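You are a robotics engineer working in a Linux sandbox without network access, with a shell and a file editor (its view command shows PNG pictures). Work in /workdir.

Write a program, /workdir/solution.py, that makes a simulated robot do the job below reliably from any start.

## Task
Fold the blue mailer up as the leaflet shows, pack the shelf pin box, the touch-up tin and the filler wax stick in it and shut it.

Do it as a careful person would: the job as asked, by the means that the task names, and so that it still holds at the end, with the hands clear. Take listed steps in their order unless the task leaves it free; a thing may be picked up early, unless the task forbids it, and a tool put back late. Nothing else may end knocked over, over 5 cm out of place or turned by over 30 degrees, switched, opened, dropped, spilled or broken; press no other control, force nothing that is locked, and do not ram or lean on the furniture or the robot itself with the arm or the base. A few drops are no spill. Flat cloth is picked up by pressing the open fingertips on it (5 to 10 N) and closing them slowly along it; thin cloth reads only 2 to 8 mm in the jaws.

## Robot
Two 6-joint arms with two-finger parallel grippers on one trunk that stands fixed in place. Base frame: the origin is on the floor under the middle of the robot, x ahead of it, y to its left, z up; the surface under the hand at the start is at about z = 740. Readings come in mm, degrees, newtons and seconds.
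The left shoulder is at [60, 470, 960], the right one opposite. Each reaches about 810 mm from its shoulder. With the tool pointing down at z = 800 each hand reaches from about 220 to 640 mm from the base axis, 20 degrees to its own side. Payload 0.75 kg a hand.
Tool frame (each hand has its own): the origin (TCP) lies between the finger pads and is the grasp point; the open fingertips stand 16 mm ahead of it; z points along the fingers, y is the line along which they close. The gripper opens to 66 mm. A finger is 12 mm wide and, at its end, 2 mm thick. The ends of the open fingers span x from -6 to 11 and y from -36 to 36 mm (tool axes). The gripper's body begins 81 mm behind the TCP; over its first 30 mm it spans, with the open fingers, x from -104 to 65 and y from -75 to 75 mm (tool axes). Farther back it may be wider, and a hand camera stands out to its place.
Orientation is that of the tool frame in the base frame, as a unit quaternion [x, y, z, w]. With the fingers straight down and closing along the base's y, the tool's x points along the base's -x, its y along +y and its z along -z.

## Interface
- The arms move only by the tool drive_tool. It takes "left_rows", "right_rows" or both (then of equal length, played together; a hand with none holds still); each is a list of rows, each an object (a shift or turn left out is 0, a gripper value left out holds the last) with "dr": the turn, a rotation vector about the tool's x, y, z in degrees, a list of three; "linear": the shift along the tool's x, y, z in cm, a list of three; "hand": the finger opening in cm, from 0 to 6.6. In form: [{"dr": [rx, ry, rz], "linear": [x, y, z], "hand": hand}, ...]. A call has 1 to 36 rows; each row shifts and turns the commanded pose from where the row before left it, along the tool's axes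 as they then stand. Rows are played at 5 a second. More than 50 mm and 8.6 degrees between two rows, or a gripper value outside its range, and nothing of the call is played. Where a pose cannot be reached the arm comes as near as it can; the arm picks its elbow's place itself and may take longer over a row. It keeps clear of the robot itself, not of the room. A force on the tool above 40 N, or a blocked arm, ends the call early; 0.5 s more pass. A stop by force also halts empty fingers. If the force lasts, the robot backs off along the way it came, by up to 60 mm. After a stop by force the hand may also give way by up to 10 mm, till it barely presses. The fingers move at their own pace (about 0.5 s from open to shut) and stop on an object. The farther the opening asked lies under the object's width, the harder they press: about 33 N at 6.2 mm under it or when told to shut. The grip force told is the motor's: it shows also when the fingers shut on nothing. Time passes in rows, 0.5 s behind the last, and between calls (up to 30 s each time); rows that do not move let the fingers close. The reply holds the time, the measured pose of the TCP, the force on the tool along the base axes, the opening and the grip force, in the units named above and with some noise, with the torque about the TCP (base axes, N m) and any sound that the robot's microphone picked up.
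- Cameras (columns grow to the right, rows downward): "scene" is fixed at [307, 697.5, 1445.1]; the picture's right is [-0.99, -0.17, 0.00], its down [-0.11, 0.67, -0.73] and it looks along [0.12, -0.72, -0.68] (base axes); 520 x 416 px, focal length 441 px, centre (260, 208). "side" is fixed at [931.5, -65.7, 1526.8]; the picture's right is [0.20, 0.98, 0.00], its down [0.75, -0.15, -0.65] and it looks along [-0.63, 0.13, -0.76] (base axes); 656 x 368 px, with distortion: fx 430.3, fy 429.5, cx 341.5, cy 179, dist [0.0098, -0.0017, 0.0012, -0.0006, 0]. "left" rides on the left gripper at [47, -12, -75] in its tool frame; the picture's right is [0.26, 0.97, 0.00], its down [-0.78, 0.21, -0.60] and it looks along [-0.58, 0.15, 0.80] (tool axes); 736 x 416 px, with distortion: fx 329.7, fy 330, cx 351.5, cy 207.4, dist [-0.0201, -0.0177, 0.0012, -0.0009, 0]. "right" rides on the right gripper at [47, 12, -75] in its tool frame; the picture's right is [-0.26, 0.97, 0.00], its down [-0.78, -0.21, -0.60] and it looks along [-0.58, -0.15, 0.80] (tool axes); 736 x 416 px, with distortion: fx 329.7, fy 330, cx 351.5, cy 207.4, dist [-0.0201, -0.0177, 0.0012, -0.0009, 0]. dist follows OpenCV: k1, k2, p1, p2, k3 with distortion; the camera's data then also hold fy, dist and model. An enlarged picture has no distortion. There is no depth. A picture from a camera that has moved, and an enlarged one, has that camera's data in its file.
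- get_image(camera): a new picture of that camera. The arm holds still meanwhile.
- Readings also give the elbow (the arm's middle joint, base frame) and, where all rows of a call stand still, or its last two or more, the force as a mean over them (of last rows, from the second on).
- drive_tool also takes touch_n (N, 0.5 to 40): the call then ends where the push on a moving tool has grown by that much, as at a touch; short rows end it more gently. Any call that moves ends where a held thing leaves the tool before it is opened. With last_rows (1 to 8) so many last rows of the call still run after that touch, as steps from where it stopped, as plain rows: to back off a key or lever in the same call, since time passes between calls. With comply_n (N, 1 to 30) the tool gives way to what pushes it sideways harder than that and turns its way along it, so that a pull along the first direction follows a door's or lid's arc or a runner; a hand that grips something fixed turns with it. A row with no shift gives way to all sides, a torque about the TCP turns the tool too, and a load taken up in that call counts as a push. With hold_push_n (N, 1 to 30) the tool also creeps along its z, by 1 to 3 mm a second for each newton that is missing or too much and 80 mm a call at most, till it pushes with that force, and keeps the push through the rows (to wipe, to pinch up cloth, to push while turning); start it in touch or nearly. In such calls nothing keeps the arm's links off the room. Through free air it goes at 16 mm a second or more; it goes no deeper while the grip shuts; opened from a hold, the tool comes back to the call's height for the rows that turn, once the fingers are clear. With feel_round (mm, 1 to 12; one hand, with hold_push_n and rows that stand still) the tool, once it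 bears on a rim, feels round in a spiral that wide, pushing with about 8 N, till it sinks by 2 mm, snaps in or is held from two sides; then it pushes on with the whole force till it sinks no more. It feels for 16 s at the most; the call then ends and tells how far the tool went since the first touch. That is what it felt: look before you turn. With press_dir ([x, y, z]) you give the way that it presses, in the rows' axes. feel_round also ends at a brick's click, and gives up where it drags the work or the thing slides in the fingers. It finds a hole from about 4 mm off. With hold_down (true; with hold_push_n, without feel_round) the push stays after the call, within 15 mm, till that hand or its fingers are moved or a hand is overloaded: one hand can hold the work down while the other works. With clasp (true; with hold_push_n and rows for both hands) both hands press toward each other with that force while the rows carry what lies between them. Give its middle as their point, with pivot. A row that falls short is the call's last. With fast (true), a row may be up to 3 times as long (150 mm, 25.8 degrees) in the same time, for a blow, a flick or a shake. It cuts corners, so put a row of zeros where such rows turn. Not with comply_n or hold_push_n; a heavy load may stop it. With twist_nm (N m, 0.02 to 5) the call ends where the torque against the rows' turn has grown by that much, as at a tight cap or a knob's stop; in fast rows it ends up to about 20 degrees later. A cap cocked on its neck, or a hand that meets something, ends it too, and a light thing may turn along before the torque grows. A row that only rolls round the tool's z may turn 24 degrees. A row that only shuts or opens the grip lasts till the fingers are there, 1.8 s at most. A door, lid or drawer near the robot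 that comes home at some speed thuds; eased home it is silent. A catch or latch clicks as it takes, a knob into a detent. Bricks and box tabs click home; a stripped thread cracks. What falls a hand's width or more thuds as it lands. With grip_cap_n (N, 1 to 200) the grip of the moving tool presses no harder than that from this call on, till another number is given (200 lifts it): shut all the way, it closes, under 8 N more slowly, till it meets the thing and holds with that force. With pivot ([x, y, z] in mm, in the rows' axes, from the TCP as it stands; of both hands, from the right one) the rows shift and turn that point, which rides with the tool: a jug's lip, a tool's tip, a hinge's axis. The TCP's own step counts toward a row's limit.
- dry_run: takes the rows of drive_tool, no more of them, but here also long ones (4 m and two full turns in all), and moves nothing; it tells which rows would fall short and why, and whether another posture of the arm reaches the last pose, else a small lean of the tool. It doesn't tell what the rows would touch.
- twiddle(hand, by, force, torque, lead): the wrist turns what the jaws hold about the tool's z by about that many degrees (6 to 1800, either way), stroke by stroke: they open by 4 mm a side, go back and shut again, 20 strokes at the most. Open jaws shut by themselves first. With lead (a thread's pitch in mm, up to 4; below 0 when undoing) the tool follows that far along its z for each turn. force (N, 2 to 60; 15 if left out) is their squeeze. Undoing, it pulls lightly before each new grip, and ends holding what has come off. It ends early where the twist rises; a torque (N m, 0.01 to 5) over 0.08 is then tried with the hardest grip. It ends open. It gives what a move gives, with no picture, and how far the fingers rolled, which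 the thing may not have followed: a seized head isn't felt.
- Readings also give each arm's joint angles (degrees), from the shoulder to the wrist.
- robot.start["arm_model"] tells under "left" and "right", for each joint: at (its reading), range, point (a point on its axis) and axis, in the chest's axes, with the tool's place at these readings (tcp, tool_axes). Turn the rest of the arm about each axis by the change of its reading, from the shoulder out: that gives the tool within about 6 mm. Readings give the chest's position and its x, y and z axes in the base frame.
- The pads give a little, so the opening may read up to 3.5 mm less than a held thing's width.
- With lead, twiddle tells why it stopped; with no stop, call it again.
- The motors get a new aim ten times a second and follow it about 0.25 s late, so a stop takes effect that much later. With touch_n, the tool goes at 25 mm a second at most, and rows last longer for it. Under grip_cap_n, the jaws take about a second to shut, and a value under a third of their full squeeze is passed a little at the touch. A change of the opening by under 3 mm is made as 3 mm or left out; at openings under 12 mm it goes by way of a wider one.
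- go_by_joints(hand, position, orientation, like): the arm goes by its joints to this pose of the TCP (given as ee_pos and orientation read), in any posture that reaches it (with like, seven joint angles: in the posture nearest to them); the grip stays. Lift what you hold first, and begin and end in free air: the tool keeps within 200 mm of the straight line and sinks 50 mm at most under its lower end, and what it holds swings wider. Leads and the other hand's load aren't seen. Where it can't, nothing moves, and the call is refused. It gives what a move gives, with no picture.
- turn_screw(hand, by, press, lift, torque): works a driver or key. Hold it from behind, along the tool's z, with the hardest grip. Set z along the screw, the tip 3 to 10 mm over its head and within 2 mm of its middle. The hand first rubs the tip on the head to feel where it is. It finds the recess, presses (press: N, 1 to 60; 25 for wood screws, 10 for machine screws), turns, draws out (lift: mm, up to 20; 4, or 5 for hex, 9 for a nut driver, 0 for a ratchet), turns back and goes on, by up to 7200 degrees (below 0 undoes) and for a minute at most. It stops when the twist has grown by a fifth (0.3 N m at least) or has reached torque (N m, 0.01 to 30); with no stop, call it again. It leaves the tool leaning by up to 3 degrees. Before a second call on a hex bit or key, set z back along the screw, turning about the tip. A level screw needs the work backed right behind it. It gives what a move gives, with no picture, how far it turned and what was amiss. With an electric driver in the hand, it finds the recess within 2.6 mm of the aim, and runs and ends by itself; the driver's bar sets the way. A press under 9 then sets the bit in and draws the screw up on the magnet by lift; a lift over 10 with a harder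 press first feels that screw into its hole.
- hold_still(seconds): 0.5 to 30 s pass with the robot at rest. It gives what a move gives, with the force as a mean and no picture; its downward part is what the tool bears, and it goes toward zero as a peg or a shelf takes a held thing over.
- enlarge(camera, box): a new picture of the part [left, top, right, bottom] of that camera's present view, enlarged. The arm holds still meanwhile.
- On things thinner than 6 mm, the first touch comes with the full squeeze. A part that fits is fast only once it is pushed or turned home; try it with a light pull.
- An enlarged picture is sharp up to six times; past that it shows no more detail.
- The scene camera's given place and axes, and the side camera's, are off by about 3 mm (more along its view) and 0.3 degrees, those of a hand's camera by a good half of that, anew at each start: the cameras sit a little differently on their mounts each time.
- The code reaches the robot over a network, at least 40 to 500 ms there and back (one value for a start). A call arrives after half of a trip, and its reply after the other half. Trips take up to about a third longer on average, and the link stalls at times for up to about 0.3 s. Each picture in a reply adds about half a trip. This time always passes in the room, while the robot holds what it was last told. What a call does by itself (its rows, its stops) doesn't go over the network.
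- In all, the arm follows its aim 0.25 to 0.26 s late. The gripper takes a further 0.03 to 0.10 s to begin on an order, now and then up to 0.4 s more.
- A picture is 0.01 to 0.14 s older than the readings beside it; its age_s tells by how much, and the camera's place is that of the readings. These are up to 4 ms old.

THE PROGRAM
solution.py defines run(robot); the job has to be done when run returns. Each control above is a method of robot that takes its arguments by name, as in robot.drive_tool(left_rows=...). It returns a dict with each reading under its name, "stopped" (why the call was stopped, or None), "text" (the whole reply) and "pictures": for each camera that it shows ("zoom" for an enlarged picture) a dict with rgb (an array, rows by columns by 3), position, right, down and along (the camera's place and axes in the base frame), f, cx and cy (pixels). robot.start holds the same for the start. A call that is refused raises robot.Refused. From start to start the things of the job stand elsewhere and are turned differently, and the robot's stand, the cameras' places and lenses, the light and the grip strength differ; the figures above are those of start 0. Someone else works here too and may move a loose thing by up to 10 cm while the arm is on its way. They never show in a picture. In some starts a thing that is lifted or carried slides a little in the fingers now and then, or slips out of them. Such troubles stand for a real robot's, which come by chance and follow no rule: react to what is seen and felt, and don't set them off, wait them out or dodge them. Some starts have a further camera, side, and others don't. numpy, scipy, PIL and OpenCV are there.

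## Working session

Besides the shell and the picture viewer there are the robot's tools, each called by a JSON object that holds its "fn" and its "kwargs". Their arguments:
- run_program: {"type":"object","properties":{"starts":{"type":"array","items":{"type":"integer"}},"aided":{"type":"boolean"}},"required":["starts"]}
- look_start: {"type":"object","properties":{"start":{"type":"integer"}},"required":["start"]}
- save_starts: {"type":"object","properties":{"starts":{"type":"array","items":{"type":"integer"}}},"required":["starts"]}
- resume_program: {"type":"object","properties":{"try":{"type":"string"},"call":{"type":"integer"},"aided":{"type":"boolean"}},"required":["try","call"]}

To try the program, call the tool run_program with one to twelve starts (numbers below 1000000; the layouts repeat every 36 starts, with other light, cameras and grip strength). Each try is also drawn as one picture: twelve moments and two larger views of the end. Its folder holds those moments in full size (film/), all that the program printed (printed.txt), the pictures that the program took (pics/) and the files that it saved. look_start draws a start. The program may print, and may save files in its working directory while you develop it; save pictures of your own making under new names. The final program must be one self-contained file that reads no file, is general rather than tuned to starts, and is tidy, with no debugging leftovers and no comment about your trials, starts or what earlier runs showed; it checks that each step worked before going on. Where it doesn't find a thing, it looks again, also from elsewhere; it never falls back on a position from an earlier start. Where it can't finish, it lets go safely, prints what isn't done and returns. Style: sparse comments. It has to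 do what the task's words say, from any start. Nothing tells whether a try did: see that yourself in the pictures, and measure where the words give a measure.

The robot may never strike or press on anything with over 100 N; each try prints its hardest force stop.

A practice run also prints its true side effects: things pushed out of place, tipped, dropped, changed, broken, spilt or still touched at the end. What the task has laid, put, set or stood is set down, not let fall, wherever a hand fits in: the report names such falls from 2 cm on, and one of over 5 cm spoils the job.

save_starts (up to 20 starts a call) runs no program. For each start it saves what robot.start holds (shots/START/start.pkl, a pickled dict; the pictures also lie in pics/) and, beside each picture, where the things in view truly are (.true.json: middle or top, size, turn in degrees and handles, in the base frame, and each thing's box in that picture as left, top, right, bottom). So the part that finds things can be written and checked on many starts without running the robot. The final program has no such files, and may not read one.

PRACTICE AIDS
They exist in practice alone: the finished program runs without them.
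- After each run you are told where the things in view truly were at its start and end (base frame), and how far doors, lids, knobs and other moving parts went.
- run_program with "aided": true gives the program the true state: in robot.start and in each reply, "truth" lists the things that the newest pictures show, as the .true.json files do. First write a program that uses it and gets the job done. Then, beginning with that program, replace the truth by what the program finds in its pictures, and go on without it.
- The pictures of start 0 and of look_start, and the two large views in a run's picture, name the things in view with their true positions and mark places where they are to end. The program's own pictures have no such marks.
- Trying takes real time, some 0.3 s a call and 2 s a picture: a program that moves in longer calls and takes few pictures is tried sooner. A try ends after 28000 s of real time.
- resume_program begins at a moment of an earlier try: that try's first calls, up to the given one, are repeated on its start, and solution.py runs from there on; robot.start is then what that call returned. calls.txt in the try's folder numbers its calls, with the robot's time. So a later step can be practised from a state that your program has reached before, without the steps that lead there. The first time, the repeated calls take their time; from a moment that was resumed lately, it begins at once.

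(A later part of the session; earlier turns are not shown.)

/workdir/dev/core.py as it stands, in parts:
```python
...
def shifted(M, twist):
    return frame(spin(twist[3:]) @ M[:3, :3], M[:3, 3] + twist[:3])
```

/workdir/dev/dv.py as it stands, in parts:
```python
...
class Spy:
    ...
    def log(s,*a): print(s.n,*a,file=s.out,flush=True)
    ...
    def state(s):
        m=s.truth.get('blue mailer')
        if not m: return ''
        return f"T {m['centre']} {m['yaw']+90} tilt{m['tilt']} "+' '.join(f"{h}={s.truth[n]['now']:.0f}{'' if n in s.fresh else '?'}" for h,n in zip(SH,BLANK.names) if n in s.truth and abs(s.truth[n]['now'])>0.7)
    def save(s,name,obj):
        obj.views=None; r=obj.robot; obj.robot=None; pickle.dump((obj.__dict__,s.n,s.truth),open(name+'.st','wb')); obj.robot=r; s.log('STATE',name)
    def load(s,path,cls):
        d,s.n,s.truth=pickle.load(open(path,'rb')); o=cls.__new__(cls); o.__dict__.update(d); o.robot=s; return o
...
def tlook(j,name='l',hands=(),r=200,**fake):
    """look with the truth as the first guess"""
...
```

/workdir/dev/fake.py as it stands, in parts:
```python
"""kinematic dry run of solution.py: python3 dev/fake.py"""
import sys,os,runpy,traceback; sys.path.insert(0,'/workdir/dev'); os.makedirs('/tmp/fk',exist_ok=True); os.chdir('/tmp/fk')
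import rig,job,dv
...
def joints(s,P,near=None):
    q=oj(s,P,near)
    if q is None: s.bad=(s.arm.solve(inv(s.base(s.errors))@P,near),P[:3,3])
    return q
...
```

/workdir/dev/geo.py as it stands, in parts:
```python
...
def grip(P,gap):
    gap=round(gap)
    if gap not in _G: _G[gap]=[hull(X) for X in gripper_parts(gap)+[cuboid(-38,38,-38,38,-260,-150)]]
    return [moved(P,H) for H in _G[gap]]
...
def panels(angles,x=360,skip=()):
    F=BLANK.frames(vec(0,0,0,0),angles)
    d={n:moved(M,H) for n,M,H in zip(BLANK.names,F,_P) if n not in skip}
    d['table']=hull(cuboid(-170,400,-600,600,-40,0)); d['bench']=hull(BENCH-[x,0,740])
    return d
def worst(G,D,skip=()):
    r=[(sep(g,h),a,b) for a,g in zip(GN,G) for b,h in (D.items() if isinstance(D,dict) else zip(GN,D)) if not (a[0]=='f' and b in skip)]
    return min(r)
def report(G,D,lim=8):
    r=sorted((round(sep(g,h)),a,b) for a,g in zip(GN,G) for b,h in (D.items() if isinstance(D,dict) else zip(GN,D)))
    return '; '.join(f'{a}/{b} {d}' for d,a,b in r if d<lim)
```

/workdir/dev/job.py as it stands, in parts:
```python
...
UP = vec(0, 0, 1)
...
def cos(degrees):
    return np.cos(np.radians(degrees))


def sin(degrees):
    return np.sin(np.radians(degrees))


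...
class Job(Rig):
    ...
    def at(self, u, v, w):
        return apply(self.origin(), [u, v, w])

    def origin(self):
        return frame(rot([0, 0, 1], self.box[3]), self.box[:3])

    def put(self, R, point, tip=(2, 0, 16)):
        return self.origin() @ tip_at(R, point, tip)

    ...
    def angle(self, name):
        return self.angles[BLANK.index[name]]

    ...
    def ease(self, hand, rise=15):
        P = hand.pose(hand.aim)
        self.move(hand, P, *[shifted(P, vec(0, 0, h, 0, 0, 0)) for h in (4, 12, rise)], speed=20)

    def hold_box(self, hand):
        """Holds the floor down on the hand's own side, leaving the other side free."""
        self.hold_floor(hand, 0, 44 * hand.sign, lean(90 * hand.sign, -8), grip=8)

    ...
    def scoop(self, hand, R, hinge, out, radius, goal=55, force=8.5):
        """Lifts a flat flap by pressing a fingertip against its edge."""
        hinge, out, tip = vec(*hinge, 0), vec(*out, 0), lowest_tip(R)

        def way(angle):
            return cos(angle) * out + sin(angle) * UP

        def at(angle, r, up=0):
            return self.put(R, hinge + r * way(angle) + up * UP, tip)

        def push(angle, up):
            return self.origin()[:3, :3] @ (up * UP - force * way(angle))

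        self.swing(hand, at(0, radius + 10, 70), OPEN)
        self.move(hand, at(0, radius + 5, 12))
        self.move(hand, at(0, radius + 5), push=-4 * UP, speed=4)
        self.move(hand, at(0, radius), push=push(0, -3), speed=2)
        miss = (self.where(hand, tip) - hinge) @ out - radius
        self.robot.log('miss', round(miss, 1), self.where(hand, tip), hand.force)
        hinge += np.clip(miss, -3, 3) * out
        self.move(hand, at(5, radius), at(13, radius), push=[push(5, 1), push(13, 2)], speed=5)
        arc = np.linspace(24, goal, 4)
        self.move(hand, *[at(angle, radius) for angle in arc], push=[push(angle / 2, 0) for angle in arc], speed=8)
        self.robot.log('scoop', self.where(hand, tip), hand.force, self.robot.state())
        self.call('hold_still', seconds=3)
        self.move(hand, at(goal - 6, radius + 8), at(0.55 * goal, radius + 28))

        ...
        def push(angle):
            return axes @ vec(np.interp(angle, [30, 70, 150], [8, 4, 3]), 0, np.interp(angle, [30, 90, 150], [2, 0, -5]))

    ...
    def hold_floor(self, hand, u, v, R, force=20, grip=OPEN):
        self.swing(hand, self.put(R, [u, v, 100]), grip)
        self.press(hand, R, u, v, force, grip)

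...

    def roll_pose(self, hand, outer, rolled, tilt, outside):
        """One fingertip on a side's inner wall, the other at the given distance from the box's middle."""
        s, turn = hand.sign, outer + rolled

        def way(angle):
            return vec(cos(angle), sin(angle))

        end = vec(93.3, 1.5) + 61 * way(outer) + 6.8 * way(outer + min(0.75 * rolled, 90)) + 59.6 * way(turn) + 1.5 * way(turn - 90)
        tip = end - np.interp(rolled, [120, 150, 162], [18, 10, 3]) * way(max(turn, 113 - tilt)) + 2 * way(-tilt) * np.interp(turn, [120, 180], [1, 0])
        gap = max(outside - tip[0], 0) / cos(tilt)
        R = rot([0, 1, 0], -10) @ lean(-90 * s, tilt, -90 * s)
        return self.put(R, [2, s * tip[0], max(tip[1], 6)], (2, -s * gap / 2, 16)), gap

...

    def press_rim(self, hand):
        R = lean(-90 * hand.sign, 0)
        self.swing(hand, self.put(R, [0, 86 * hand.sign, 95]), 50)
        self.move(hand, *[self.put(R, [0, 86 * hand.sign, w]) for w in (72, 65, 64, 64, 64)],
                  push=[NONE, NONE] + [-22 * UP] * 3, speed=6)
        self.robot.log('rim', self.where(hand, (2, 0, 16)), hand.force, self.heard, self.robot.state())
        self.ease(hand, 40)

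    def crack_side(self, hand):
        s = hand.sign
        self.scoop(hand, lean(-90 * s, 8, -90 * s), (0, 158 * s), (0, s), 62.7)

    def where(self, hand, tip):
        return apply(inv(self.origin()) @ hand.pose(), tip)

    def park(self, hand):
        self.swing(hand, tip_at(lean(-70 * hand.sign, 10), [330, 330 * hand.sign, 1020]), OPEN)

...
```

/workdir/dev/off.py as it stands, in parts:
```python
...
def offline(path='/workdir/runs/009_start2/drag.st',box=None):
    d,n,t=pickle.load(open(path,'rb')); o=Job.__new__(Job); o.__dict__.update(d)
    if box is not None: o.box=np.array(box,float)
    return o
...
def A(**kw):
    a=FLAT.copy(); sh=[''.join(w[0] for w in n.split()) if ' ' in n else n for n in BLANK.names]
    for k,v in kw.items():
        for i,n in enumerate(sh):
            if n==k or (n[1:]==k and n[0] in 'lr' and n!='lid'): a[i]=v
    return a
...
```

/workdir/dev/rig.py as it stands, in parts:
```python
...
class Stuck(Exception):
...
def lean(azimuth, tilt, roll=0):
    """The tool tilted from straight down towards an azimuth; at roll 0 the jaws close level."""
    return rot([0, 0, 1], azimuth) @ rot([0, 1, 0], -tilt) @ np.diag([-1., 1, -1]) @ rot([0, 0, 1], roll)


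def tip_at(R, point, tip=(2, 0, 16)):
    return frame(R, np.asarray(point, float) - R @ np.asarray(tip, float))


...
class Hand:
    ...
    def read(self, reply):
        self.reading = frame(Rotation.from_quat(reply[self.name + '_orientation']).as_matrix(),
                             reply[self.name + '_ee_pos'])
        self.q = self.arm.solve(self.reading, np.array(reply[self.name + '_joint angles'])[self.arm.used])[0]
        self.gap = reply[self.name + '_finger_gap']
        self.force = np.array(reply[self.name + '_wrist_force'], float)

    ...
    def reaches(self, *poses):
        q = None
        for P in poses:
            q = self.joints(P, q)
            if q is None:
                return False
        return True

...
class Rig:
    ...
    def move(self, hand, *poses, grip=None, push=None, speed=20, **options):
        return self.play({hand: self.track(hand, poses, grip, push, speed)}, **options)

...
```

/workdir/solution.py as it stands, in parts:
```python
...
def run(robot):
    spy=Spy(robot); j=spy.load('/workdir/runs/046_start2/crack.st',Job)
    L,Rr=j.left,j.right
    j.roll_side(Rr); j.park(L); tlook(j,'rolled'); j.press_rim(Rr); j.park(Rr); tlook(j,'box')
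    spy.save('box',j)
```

```bash
cd /workdir; cat > /tmp/s2.py <<'E'
import sys; sys.path.insert(0,'/workdir/dev')
from geo import *
j=offline('/workdir/runs/046_start2/crack.st',[360,0,740,0])
D=panels(A(front=89,back=88,lid=-52,fe=90,be=90,o=90,t=65,i=115,lw=5))
sk=('left outer','left top','left inner','left front ear','left back ear')
for ln,u,w in ((0,22,9),(-4,26,9),(-8,30,9),(4,18,9)):
  P=tip_at(rot([0,1,0],ln)@lean(-90,0,-90),[u,90,w]); G=grip(P,10)
  print('A',ln,u,report(G,{k:v for k,v in D.items() if k not in sk+('floor','table')},10))
  res=[]
  for ub in (-36,-43):
   for az in (5,15,25,35,50):
    for t in (40,48,56,64):
     for r in (-135,-90,-45,0,45,90,135,180):
      Q=tip_at(lean(az,t,r),[ub,87.5,68]); 
      if not j.right.reaches(j.origin()@Q): continue
      H=grip(Q,0); a=worst(H,G)
      if a[0]<0: continue
      b=worst(H,D,sk+('front',))
      res.append((round(min(a[0],b[0]*1.5)),(ub,az,t,r),round(a[0]),a[1:],round(b[0]),b[1:],j.right.joints(j.origin()@Q).round()))
  res.sort(key=lambda r:-r[0])
  for r in res[:6]: print('   ',r)
E
python3 /tmp/s2.py
```

```text
A 0 22 block/left wing -10; block/lid -7; f-/back 6; f-/lid 6; block/tuck 8; f+/back 8; f-/left wing 8
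    (13, (-43, 5, 64, 0), 13, ('f+', 'cam'), 11, ('cam', 'bench'), array([ 83.,  58.,  64., -70.,  66., 116.]))
    (13, (-43, 15, 64, 90), 13, ('f+', 'cam'), 8, ('rail', 'bench'), array([  82.,   53.,   77.,  -79.,   56., -148.]))
    (11, (-36, 5, 64, -90), 11, ('f-', 'cam'), 11, ('rail', 'bench'), array([ 82.,  59.,  63., -70.,  66.,  26.]))
    (11, (-36, 5, 64, 90), 11, ('f+', 'cam'), 14, ('wrist', 'bench'), array([  82.,   58.,   65.,  -70.,   65., -153.]))
    (10, (-43, 5, 48, 90), 10, ('f+', 'cam'), 7, ('rail', 'bench'), array([  79.,   54.,   63.,  -52.,   61., -168.]))
    (10, (-43, 5, 56, 0), 10, ('f+', 'cam'), 12, ('cam', 'bench'), array([ 81.,  56.,  64., -61.,  63., 109.]))
A -4 26 block/left wing -2; block/lid 0; f-/back 6; f-/lid 6; f+/back 8; f-/left wing 8
    (10, (-43, 5, 64, 90), 12, ('f+', 'cam'), 7, ('rail', 'bench'), array([  83.,   58.,   65.,  -70.,   66., -153.]))
    (9, (-43, 15, 64, 90), 9, ('f+', 'cam'), 8, ('rail', 'bench'), array([  82.,   53.,   77.,  -79.,   56., -148.]))
    (8, (-43, 5, 56, 90), 9, ('f+', 'cam'), 6, ('rail', 'bench'), array([  81.,   56.,   65.,  -61.,   63., -160.]))
    (8, (-43, 5, 64, 0), 8, ('f+', 'cam'), 11, ('cam', 'bench'), array([ 83.,  58.,  64., -70.,  66., 116.]))
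    (7, (-36, 5, 64, -90), 7, ('f-', 'cam'), 11, ('rail', 'bench'), array([ 82.,  59.,  63., -70.,  66.,  26.]))
    (7, (-36, 5, 64, 90), 7, ('f+', 'cam'), 14, ('wrist', 'bench'), array([  82.,   58.,   65.,  -70.,   65., -153.]))
A -8 30 block/left wing 6; f-/back 6; f-/lid 7; block/lid 8; f+/back 8; f-/left wing 9
    (7, (-43, 5, 64, 90), 7, ('f+', 'cam'), 7, ('rail', 'bench'), array([  83.,   58.,   65.,  -70.,   66., -153.]))
    (6, (-43, 5, 64, -90), 7, ('f-', 'cam'), 4, ('rail', 'bench'), array([ 83.,  59.,  63., -70.,  66.,  26.]))
    (5, (-43, 5, 56, -90), 5, ('f-', 'cam'), 3, ('rail', 'bench'), array([ 81.,  56.,  63., -61.,  63.,  19.]))
    (5, (-43, 5, 56, 90), 5, ('f+', 'cam'), 6, ('rail', 'bench'), array([  81.,   56.,   65.,  -61.,   63., -160.]))
    (4, (-43, 5, 64, 0), 4, ('f+', 'cam'), 11, ('cam', 'bench'), array([ 83.,  58.,  64., -70.,  66., 116.]))
    (4, (-43, 15, 64, 90), 4, ('f+', 'cam'), 8, ('rail', 'bench'), array([  82.,   53.,   77.,  -79.,   56., -148.]))
A 4 18 block/left wing -18; block/lid -16; block/tuck 3; f-/back 5; f-/lid 5; f+/back 7; f-/left wing 7; f+/left wing 9
    (17, (-43, 5, 64, 0), 17, ('f+', 'cam'), 11, ('cam', 'bench'), array([ 83.,  58.,  64., -70.,  66., 116.]))
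    (15, (-36, 5, 64, -90), 15, ('f-', 'cam'), 11, ('rail', 'bench'), array([ 82.,  59.,  63., -70.,  66.,  26.]))
    (15, (-36, 5, 64, 90), 15, ('f+', 'cam'), 14, ('wrist', 'bench'), array([  82.,   58.,   65.,  -70.,   65., -153.]))
    (15, (-43, 15, 64, 0), 15, ('f-', 'cam'), 11, ('cam', 'bench'), array([ 82.,  53.,  77., -79.,  56., 121.]))
    (15, (-43, 25, 64, 90), 15, ('f+', 'cam'), 14, ('wrist', 'bench'), array([  80.,   48.,   87.,  -91.,   47., -142.]))
    (14, (-43, 5, 56, 0), 14, ('f+', 'cam'), 12, ('cam', 'bench'), array([ 81.,  56.,  64., -61.,  63., 109.]))
```

```bash
cd /workdir
python3 - <<'E'
p='/workdir/dev/job.py'; s=open(p).read()
a=s.index("    def roll_pose("); b=s.index("    def press_rim")
s=s[:a]+'''    def roll_pose(self, hand, outer, top, inner, along, tilt, outside=0):
        """One fingertip on a side's inner wall, the other at the given distance from the box's middle."""
        s, turn = hand.sign, outer + top + inner

        def way(angle):
            return vec(cos(angle), sin(angle))

        end = vec(93.3, 1.5) + 61 * way(outer) + 6.8 * way(outer + top) + 59.6 * way(turn) + 1.5 * way(turn - 90)
        tip = end - (59.6 - along) * way(max(turn, 113 - tilt)) + 2 * way(-tilt) * np.interp(turn, [120, 180], [1, 0])
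        gap = max(outside - tip[0], 0) / cos(tilt)
        R = rot([0, 1, 0], -10) @ lean(-90 * s, tilt, -90 * s)
        return self.put(R, [2, s * tip[0], max(tip[1], 4.5 + turn / 60)], (2, -s * gap / 2, 16)), gap

    def roll_side(self, hand):
        def follow(*stages, speed):
            poses, gaps = zip(*[self.roll_pose(hand, *stage) for stage in stages])
            self.move(hand, *poses, grip=gaps, speed=speed)
            self.robot.log('roll', stages[-1], hand.gap, hand.force, self.robot.state())

        entry, aside = self.roll_pose(hand, 0, 10, 0, 42, 42)[0], np.r_[self.origin()[:3, 1] * hand.sign, 0, 0, 0]
        self.move(hand, *[shifted(entry, 30 * aside + vec(0, 0, 30, 0, 0, 0))] * 3, grip=0)
        self.move(hand, shifted(entry, 18 * aside), entry, speed=8)
        follow(*[(outer, 16, 4, 42, 44) for outer in (4, 16, 32, 48, 64, 80)], speed=10)
        follow((66, 16, 4, 30, 46), (64, 16, 4, 13, 46), (78, 16, 4, 13, 44), (90, 16, 4, 13, 42), speed=8)
        follow((91, 32, 8, 13, 40), (91, 54, 8, 13, 38), speed=4)
        follow((90, 56, 8, 28, 32, 106), (90, 59, 10, 42, 26, 106), speed=5)
        follow((90, 70, 12, 42, 24, 104), (90, 81, 14, 42, 20, 101), (90, 90, 20, 42, 16, 98), speed=10)
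        for stage in ((90, 92, 28, 42, 12, 97), (90, 92, 43, 45, 9, 97), (90, 92, 58, 50, 6, 97), (90, 90, 72, 54, 4, 96)):
            follow(stage, speed=6)
            if hand.force[2] > 22:
                raise Stuck('blocked')
        self.seat_tabs(hand)

    def astride(self, hand, w, v=90, tilt=2):
        return self.put(rot([0, 1, 0], -8) @ lean(-90 * hand.sign, tilt, -90 * hand.sign), [0, v * hand.sign, w])

    def seat_tabs(self, hand):
        """Squeezes the inner wall home at its foot, then drags it down till its tabs click into their slots."""
        self.heard = ''
        for w in (9, 6, 5, 5):
            self.move(hand, *[self.astride(hand, w, v) for v in (86, 89, 90, 90, 90)], grip=0)
            self.robot.log('squeeze', hand.gap, hand.force, self.heard, self.robot.state())
            if hand.gap < 10:
                break
            self.move(hand, *[self.astride(hand, w, 84)] * 2, grip=27)
        else:
            raise Stuck('not home')
        self.move(hand, *[self.astride(hand, w)] * 6, grip=0, grip_cap_n=4)
        self.robot.log('light', hand.gap, hand.force, self.heard, self.robot.state())
        for squeeze in (14, 17, 19, 20):
            if self.heard.count('click') >= 2:
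                break
            self.move(hand, self.astride(hand, 30), speed=10)
            self.move(hand, *[self.astride(hand, 30)] * 4, grip=0, grip_cap_n=squeeze)
            self.move(hand, *[self.astride(hand, w) for w in (30, 22, 16, 16, 16)], push=-1.5 * squeeze * UP, speed=3)
            self.robot.log('drag', hand.gap, self.where(hand, (2, 0, 16)), hand.force, self.heard, self.robot.state())
            self.move(hand, *[self.astride(hand, 14)] * 6, grip=0, grip_cap_n=4)
            self.robot.log('light', hand.gap, hand.force, self.heard, self.robot.state())
        self.move(hand, *[self.astride(hand, w) for w in (14, 14, 100)], grip=26, grip_cap_n=200)

'''+s[b:]
s=s.replace("self.scoop(hand, lean(-90 * s, 8, -90 * s), (0, 158 * s), (0, s), 62.7)","self.scoop(hand, lean(-90 * s, 8, -90 * s), (0, 128 * s), (0, s), 92.7, 34, 6.5)")
s=s.replace("self.move(hand, at(5, radius), at(13, radius), push=[push(5, 1), push(13, 2)], speed=5)\n        arc = np.linspace(24, goal, 4)","self.move(hand, at(0.1 * goal, radius), at(0.25 * goal, radius), push=[push(3, 1), push(6, 1.5)], speed=5)\n        arc = np.linspace(0.45 * goal, goal, 4)")
s=s.replace("self.hold_floor(hand, 0, 44 * hand.sign, lean(90 * hand.sign, -8), grip=8)","self.hold_floor(hand, 0, 49 * hand.sign, lean(90 * hand.sign, -8), grip=8)")
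open(p,'w').write(s)
E
cat > solution.py <<'E'
import sys; sys.path.insert(0,'/workdir/dev')
from dv import *
from job import *
def run(robot):
    spy=Spy(robot); j=spy.load('/workdir/runs/044_start2/ears.st',Job)
    L,Rr=j.left,j.right
    j.move(L,*[j.astride(L,w) for w in (35,35,35,100)],grip=26); j.hold_box(L); tlook(j,'held')
    j.crack_side(Rr); tlook(j,'crack',right_top=20)
    if j.angle('right top')+j.angle('right inner')+2*j.angle('right outer')<7: return
    spy.save('crack',j)
    j.roll_side(Rr); j.press_rim(Rr); j.park(Rr); j.ease(L,110); j.park(L); tlook(j,'box')
    spy.save('box',j)
E
python3 dev/fake.py
```

```text
left [ 22. -15.  76.  -6.  48. -48.] [ 53.  45. 111.   9.  78. 141.] step 6.8
right [  14.  -16.   83.   -6.   19. -132.] [ 53.  38. 135. 104.  76.  60.] step 21.1
CLOSE roll_side:300 follow:288 (6, 'right', 'rail/cam')
CLOSE roll_side:303 seat_tabs:312 (6, 'right', 'rail/cam')
CLOSE roll_side:303 seat_tabs:319 (10, 'right', 'rail/cam')
CLOSE roll_side:303 seat_tabs:324 (11, 'right', 'rail/cam')
CLOSE roll_side:303 seat_tabs:325 (13, 'right', 'rail/cam')
CLOSE roll_side:303 seat_tabs:326 (11, 'right', 'rail/cam')
CLOSE roll_side:303 seat_tabs:328 (10, 'right', 'rail/cam')
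CLOSE roll_side:303 seat_tabs:330 (10, 'right', 'rail/cam')
CLOSE run:11 press_rim:334 (-17, 'right', 'block/wrist')
CLOSE run:11 press_rim:335 (-17, 'right', 'block/wrist')
CLOSE press_rim:338 ease:72 (-17, 'right', 'block/wrist')
CLOSE run:11 park:348 (15, 'right', 'block/wrist')
```

```bash
cd /workdir && cat solution.py && ls dev runs | head -120
```

```text
import sys; sys.path.insert(0,'/workdir/dev')
from dv import *
from job import *
def run(robot):
    spy=Spy(robot); j=spy.load('/workdir/runs/044_start2/ears.st',Job)
    L,Rr=j.left,j.right
    j.move(L,*[j.astride(L,w) for w in (35,35,35,100)],grip=26); j.hold_box(L); tlook(j,'held')
    j.crack_side(Rr); tlook(j,'crack',right_top=20)
    if j.angle('right top')+j.angle('right inner')+2*j.angle('right outer')<7: return
    spy.save('crack',j)
    j.roll_side(Rr); j.press_rim(Rr); j.park(Rr); j.ease(L,110); j.park(L); tlook(j,'box')
    spy.save('box',j)
dev:
__pycache__
cal1.py
cal2.py
cal3.py
cal4.py
core.py
dv.py
exp_w2.py
fake.py
fitcam.py
fr.py
geo.py
job.py
lib.py
off.py
r.sh
rig.py
sheet.py
u.py

runs:
003_start0
004_start22
005_start24
006_start0
007_start6
008_start2
008_start24
008_start6
009_start2
010_start2
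011_start2
012_start2
013_start2
014_start2
015_start2
016_start2
017_start2
018_start2
019_start2
020_start2
021_start2
022_start2
023_start2
024_start2
025_start2
026_start2
027_start2
028_start2
029_start2
030_start2
031_start2
032_start2
033_start2
034_start2
035_start2
036_start2
037_start2
038_start2
039_start2
040_start2
041_start2
042_start2
043_start2
044_start2
045_start2
046_start2
047_start2
048_start2
```

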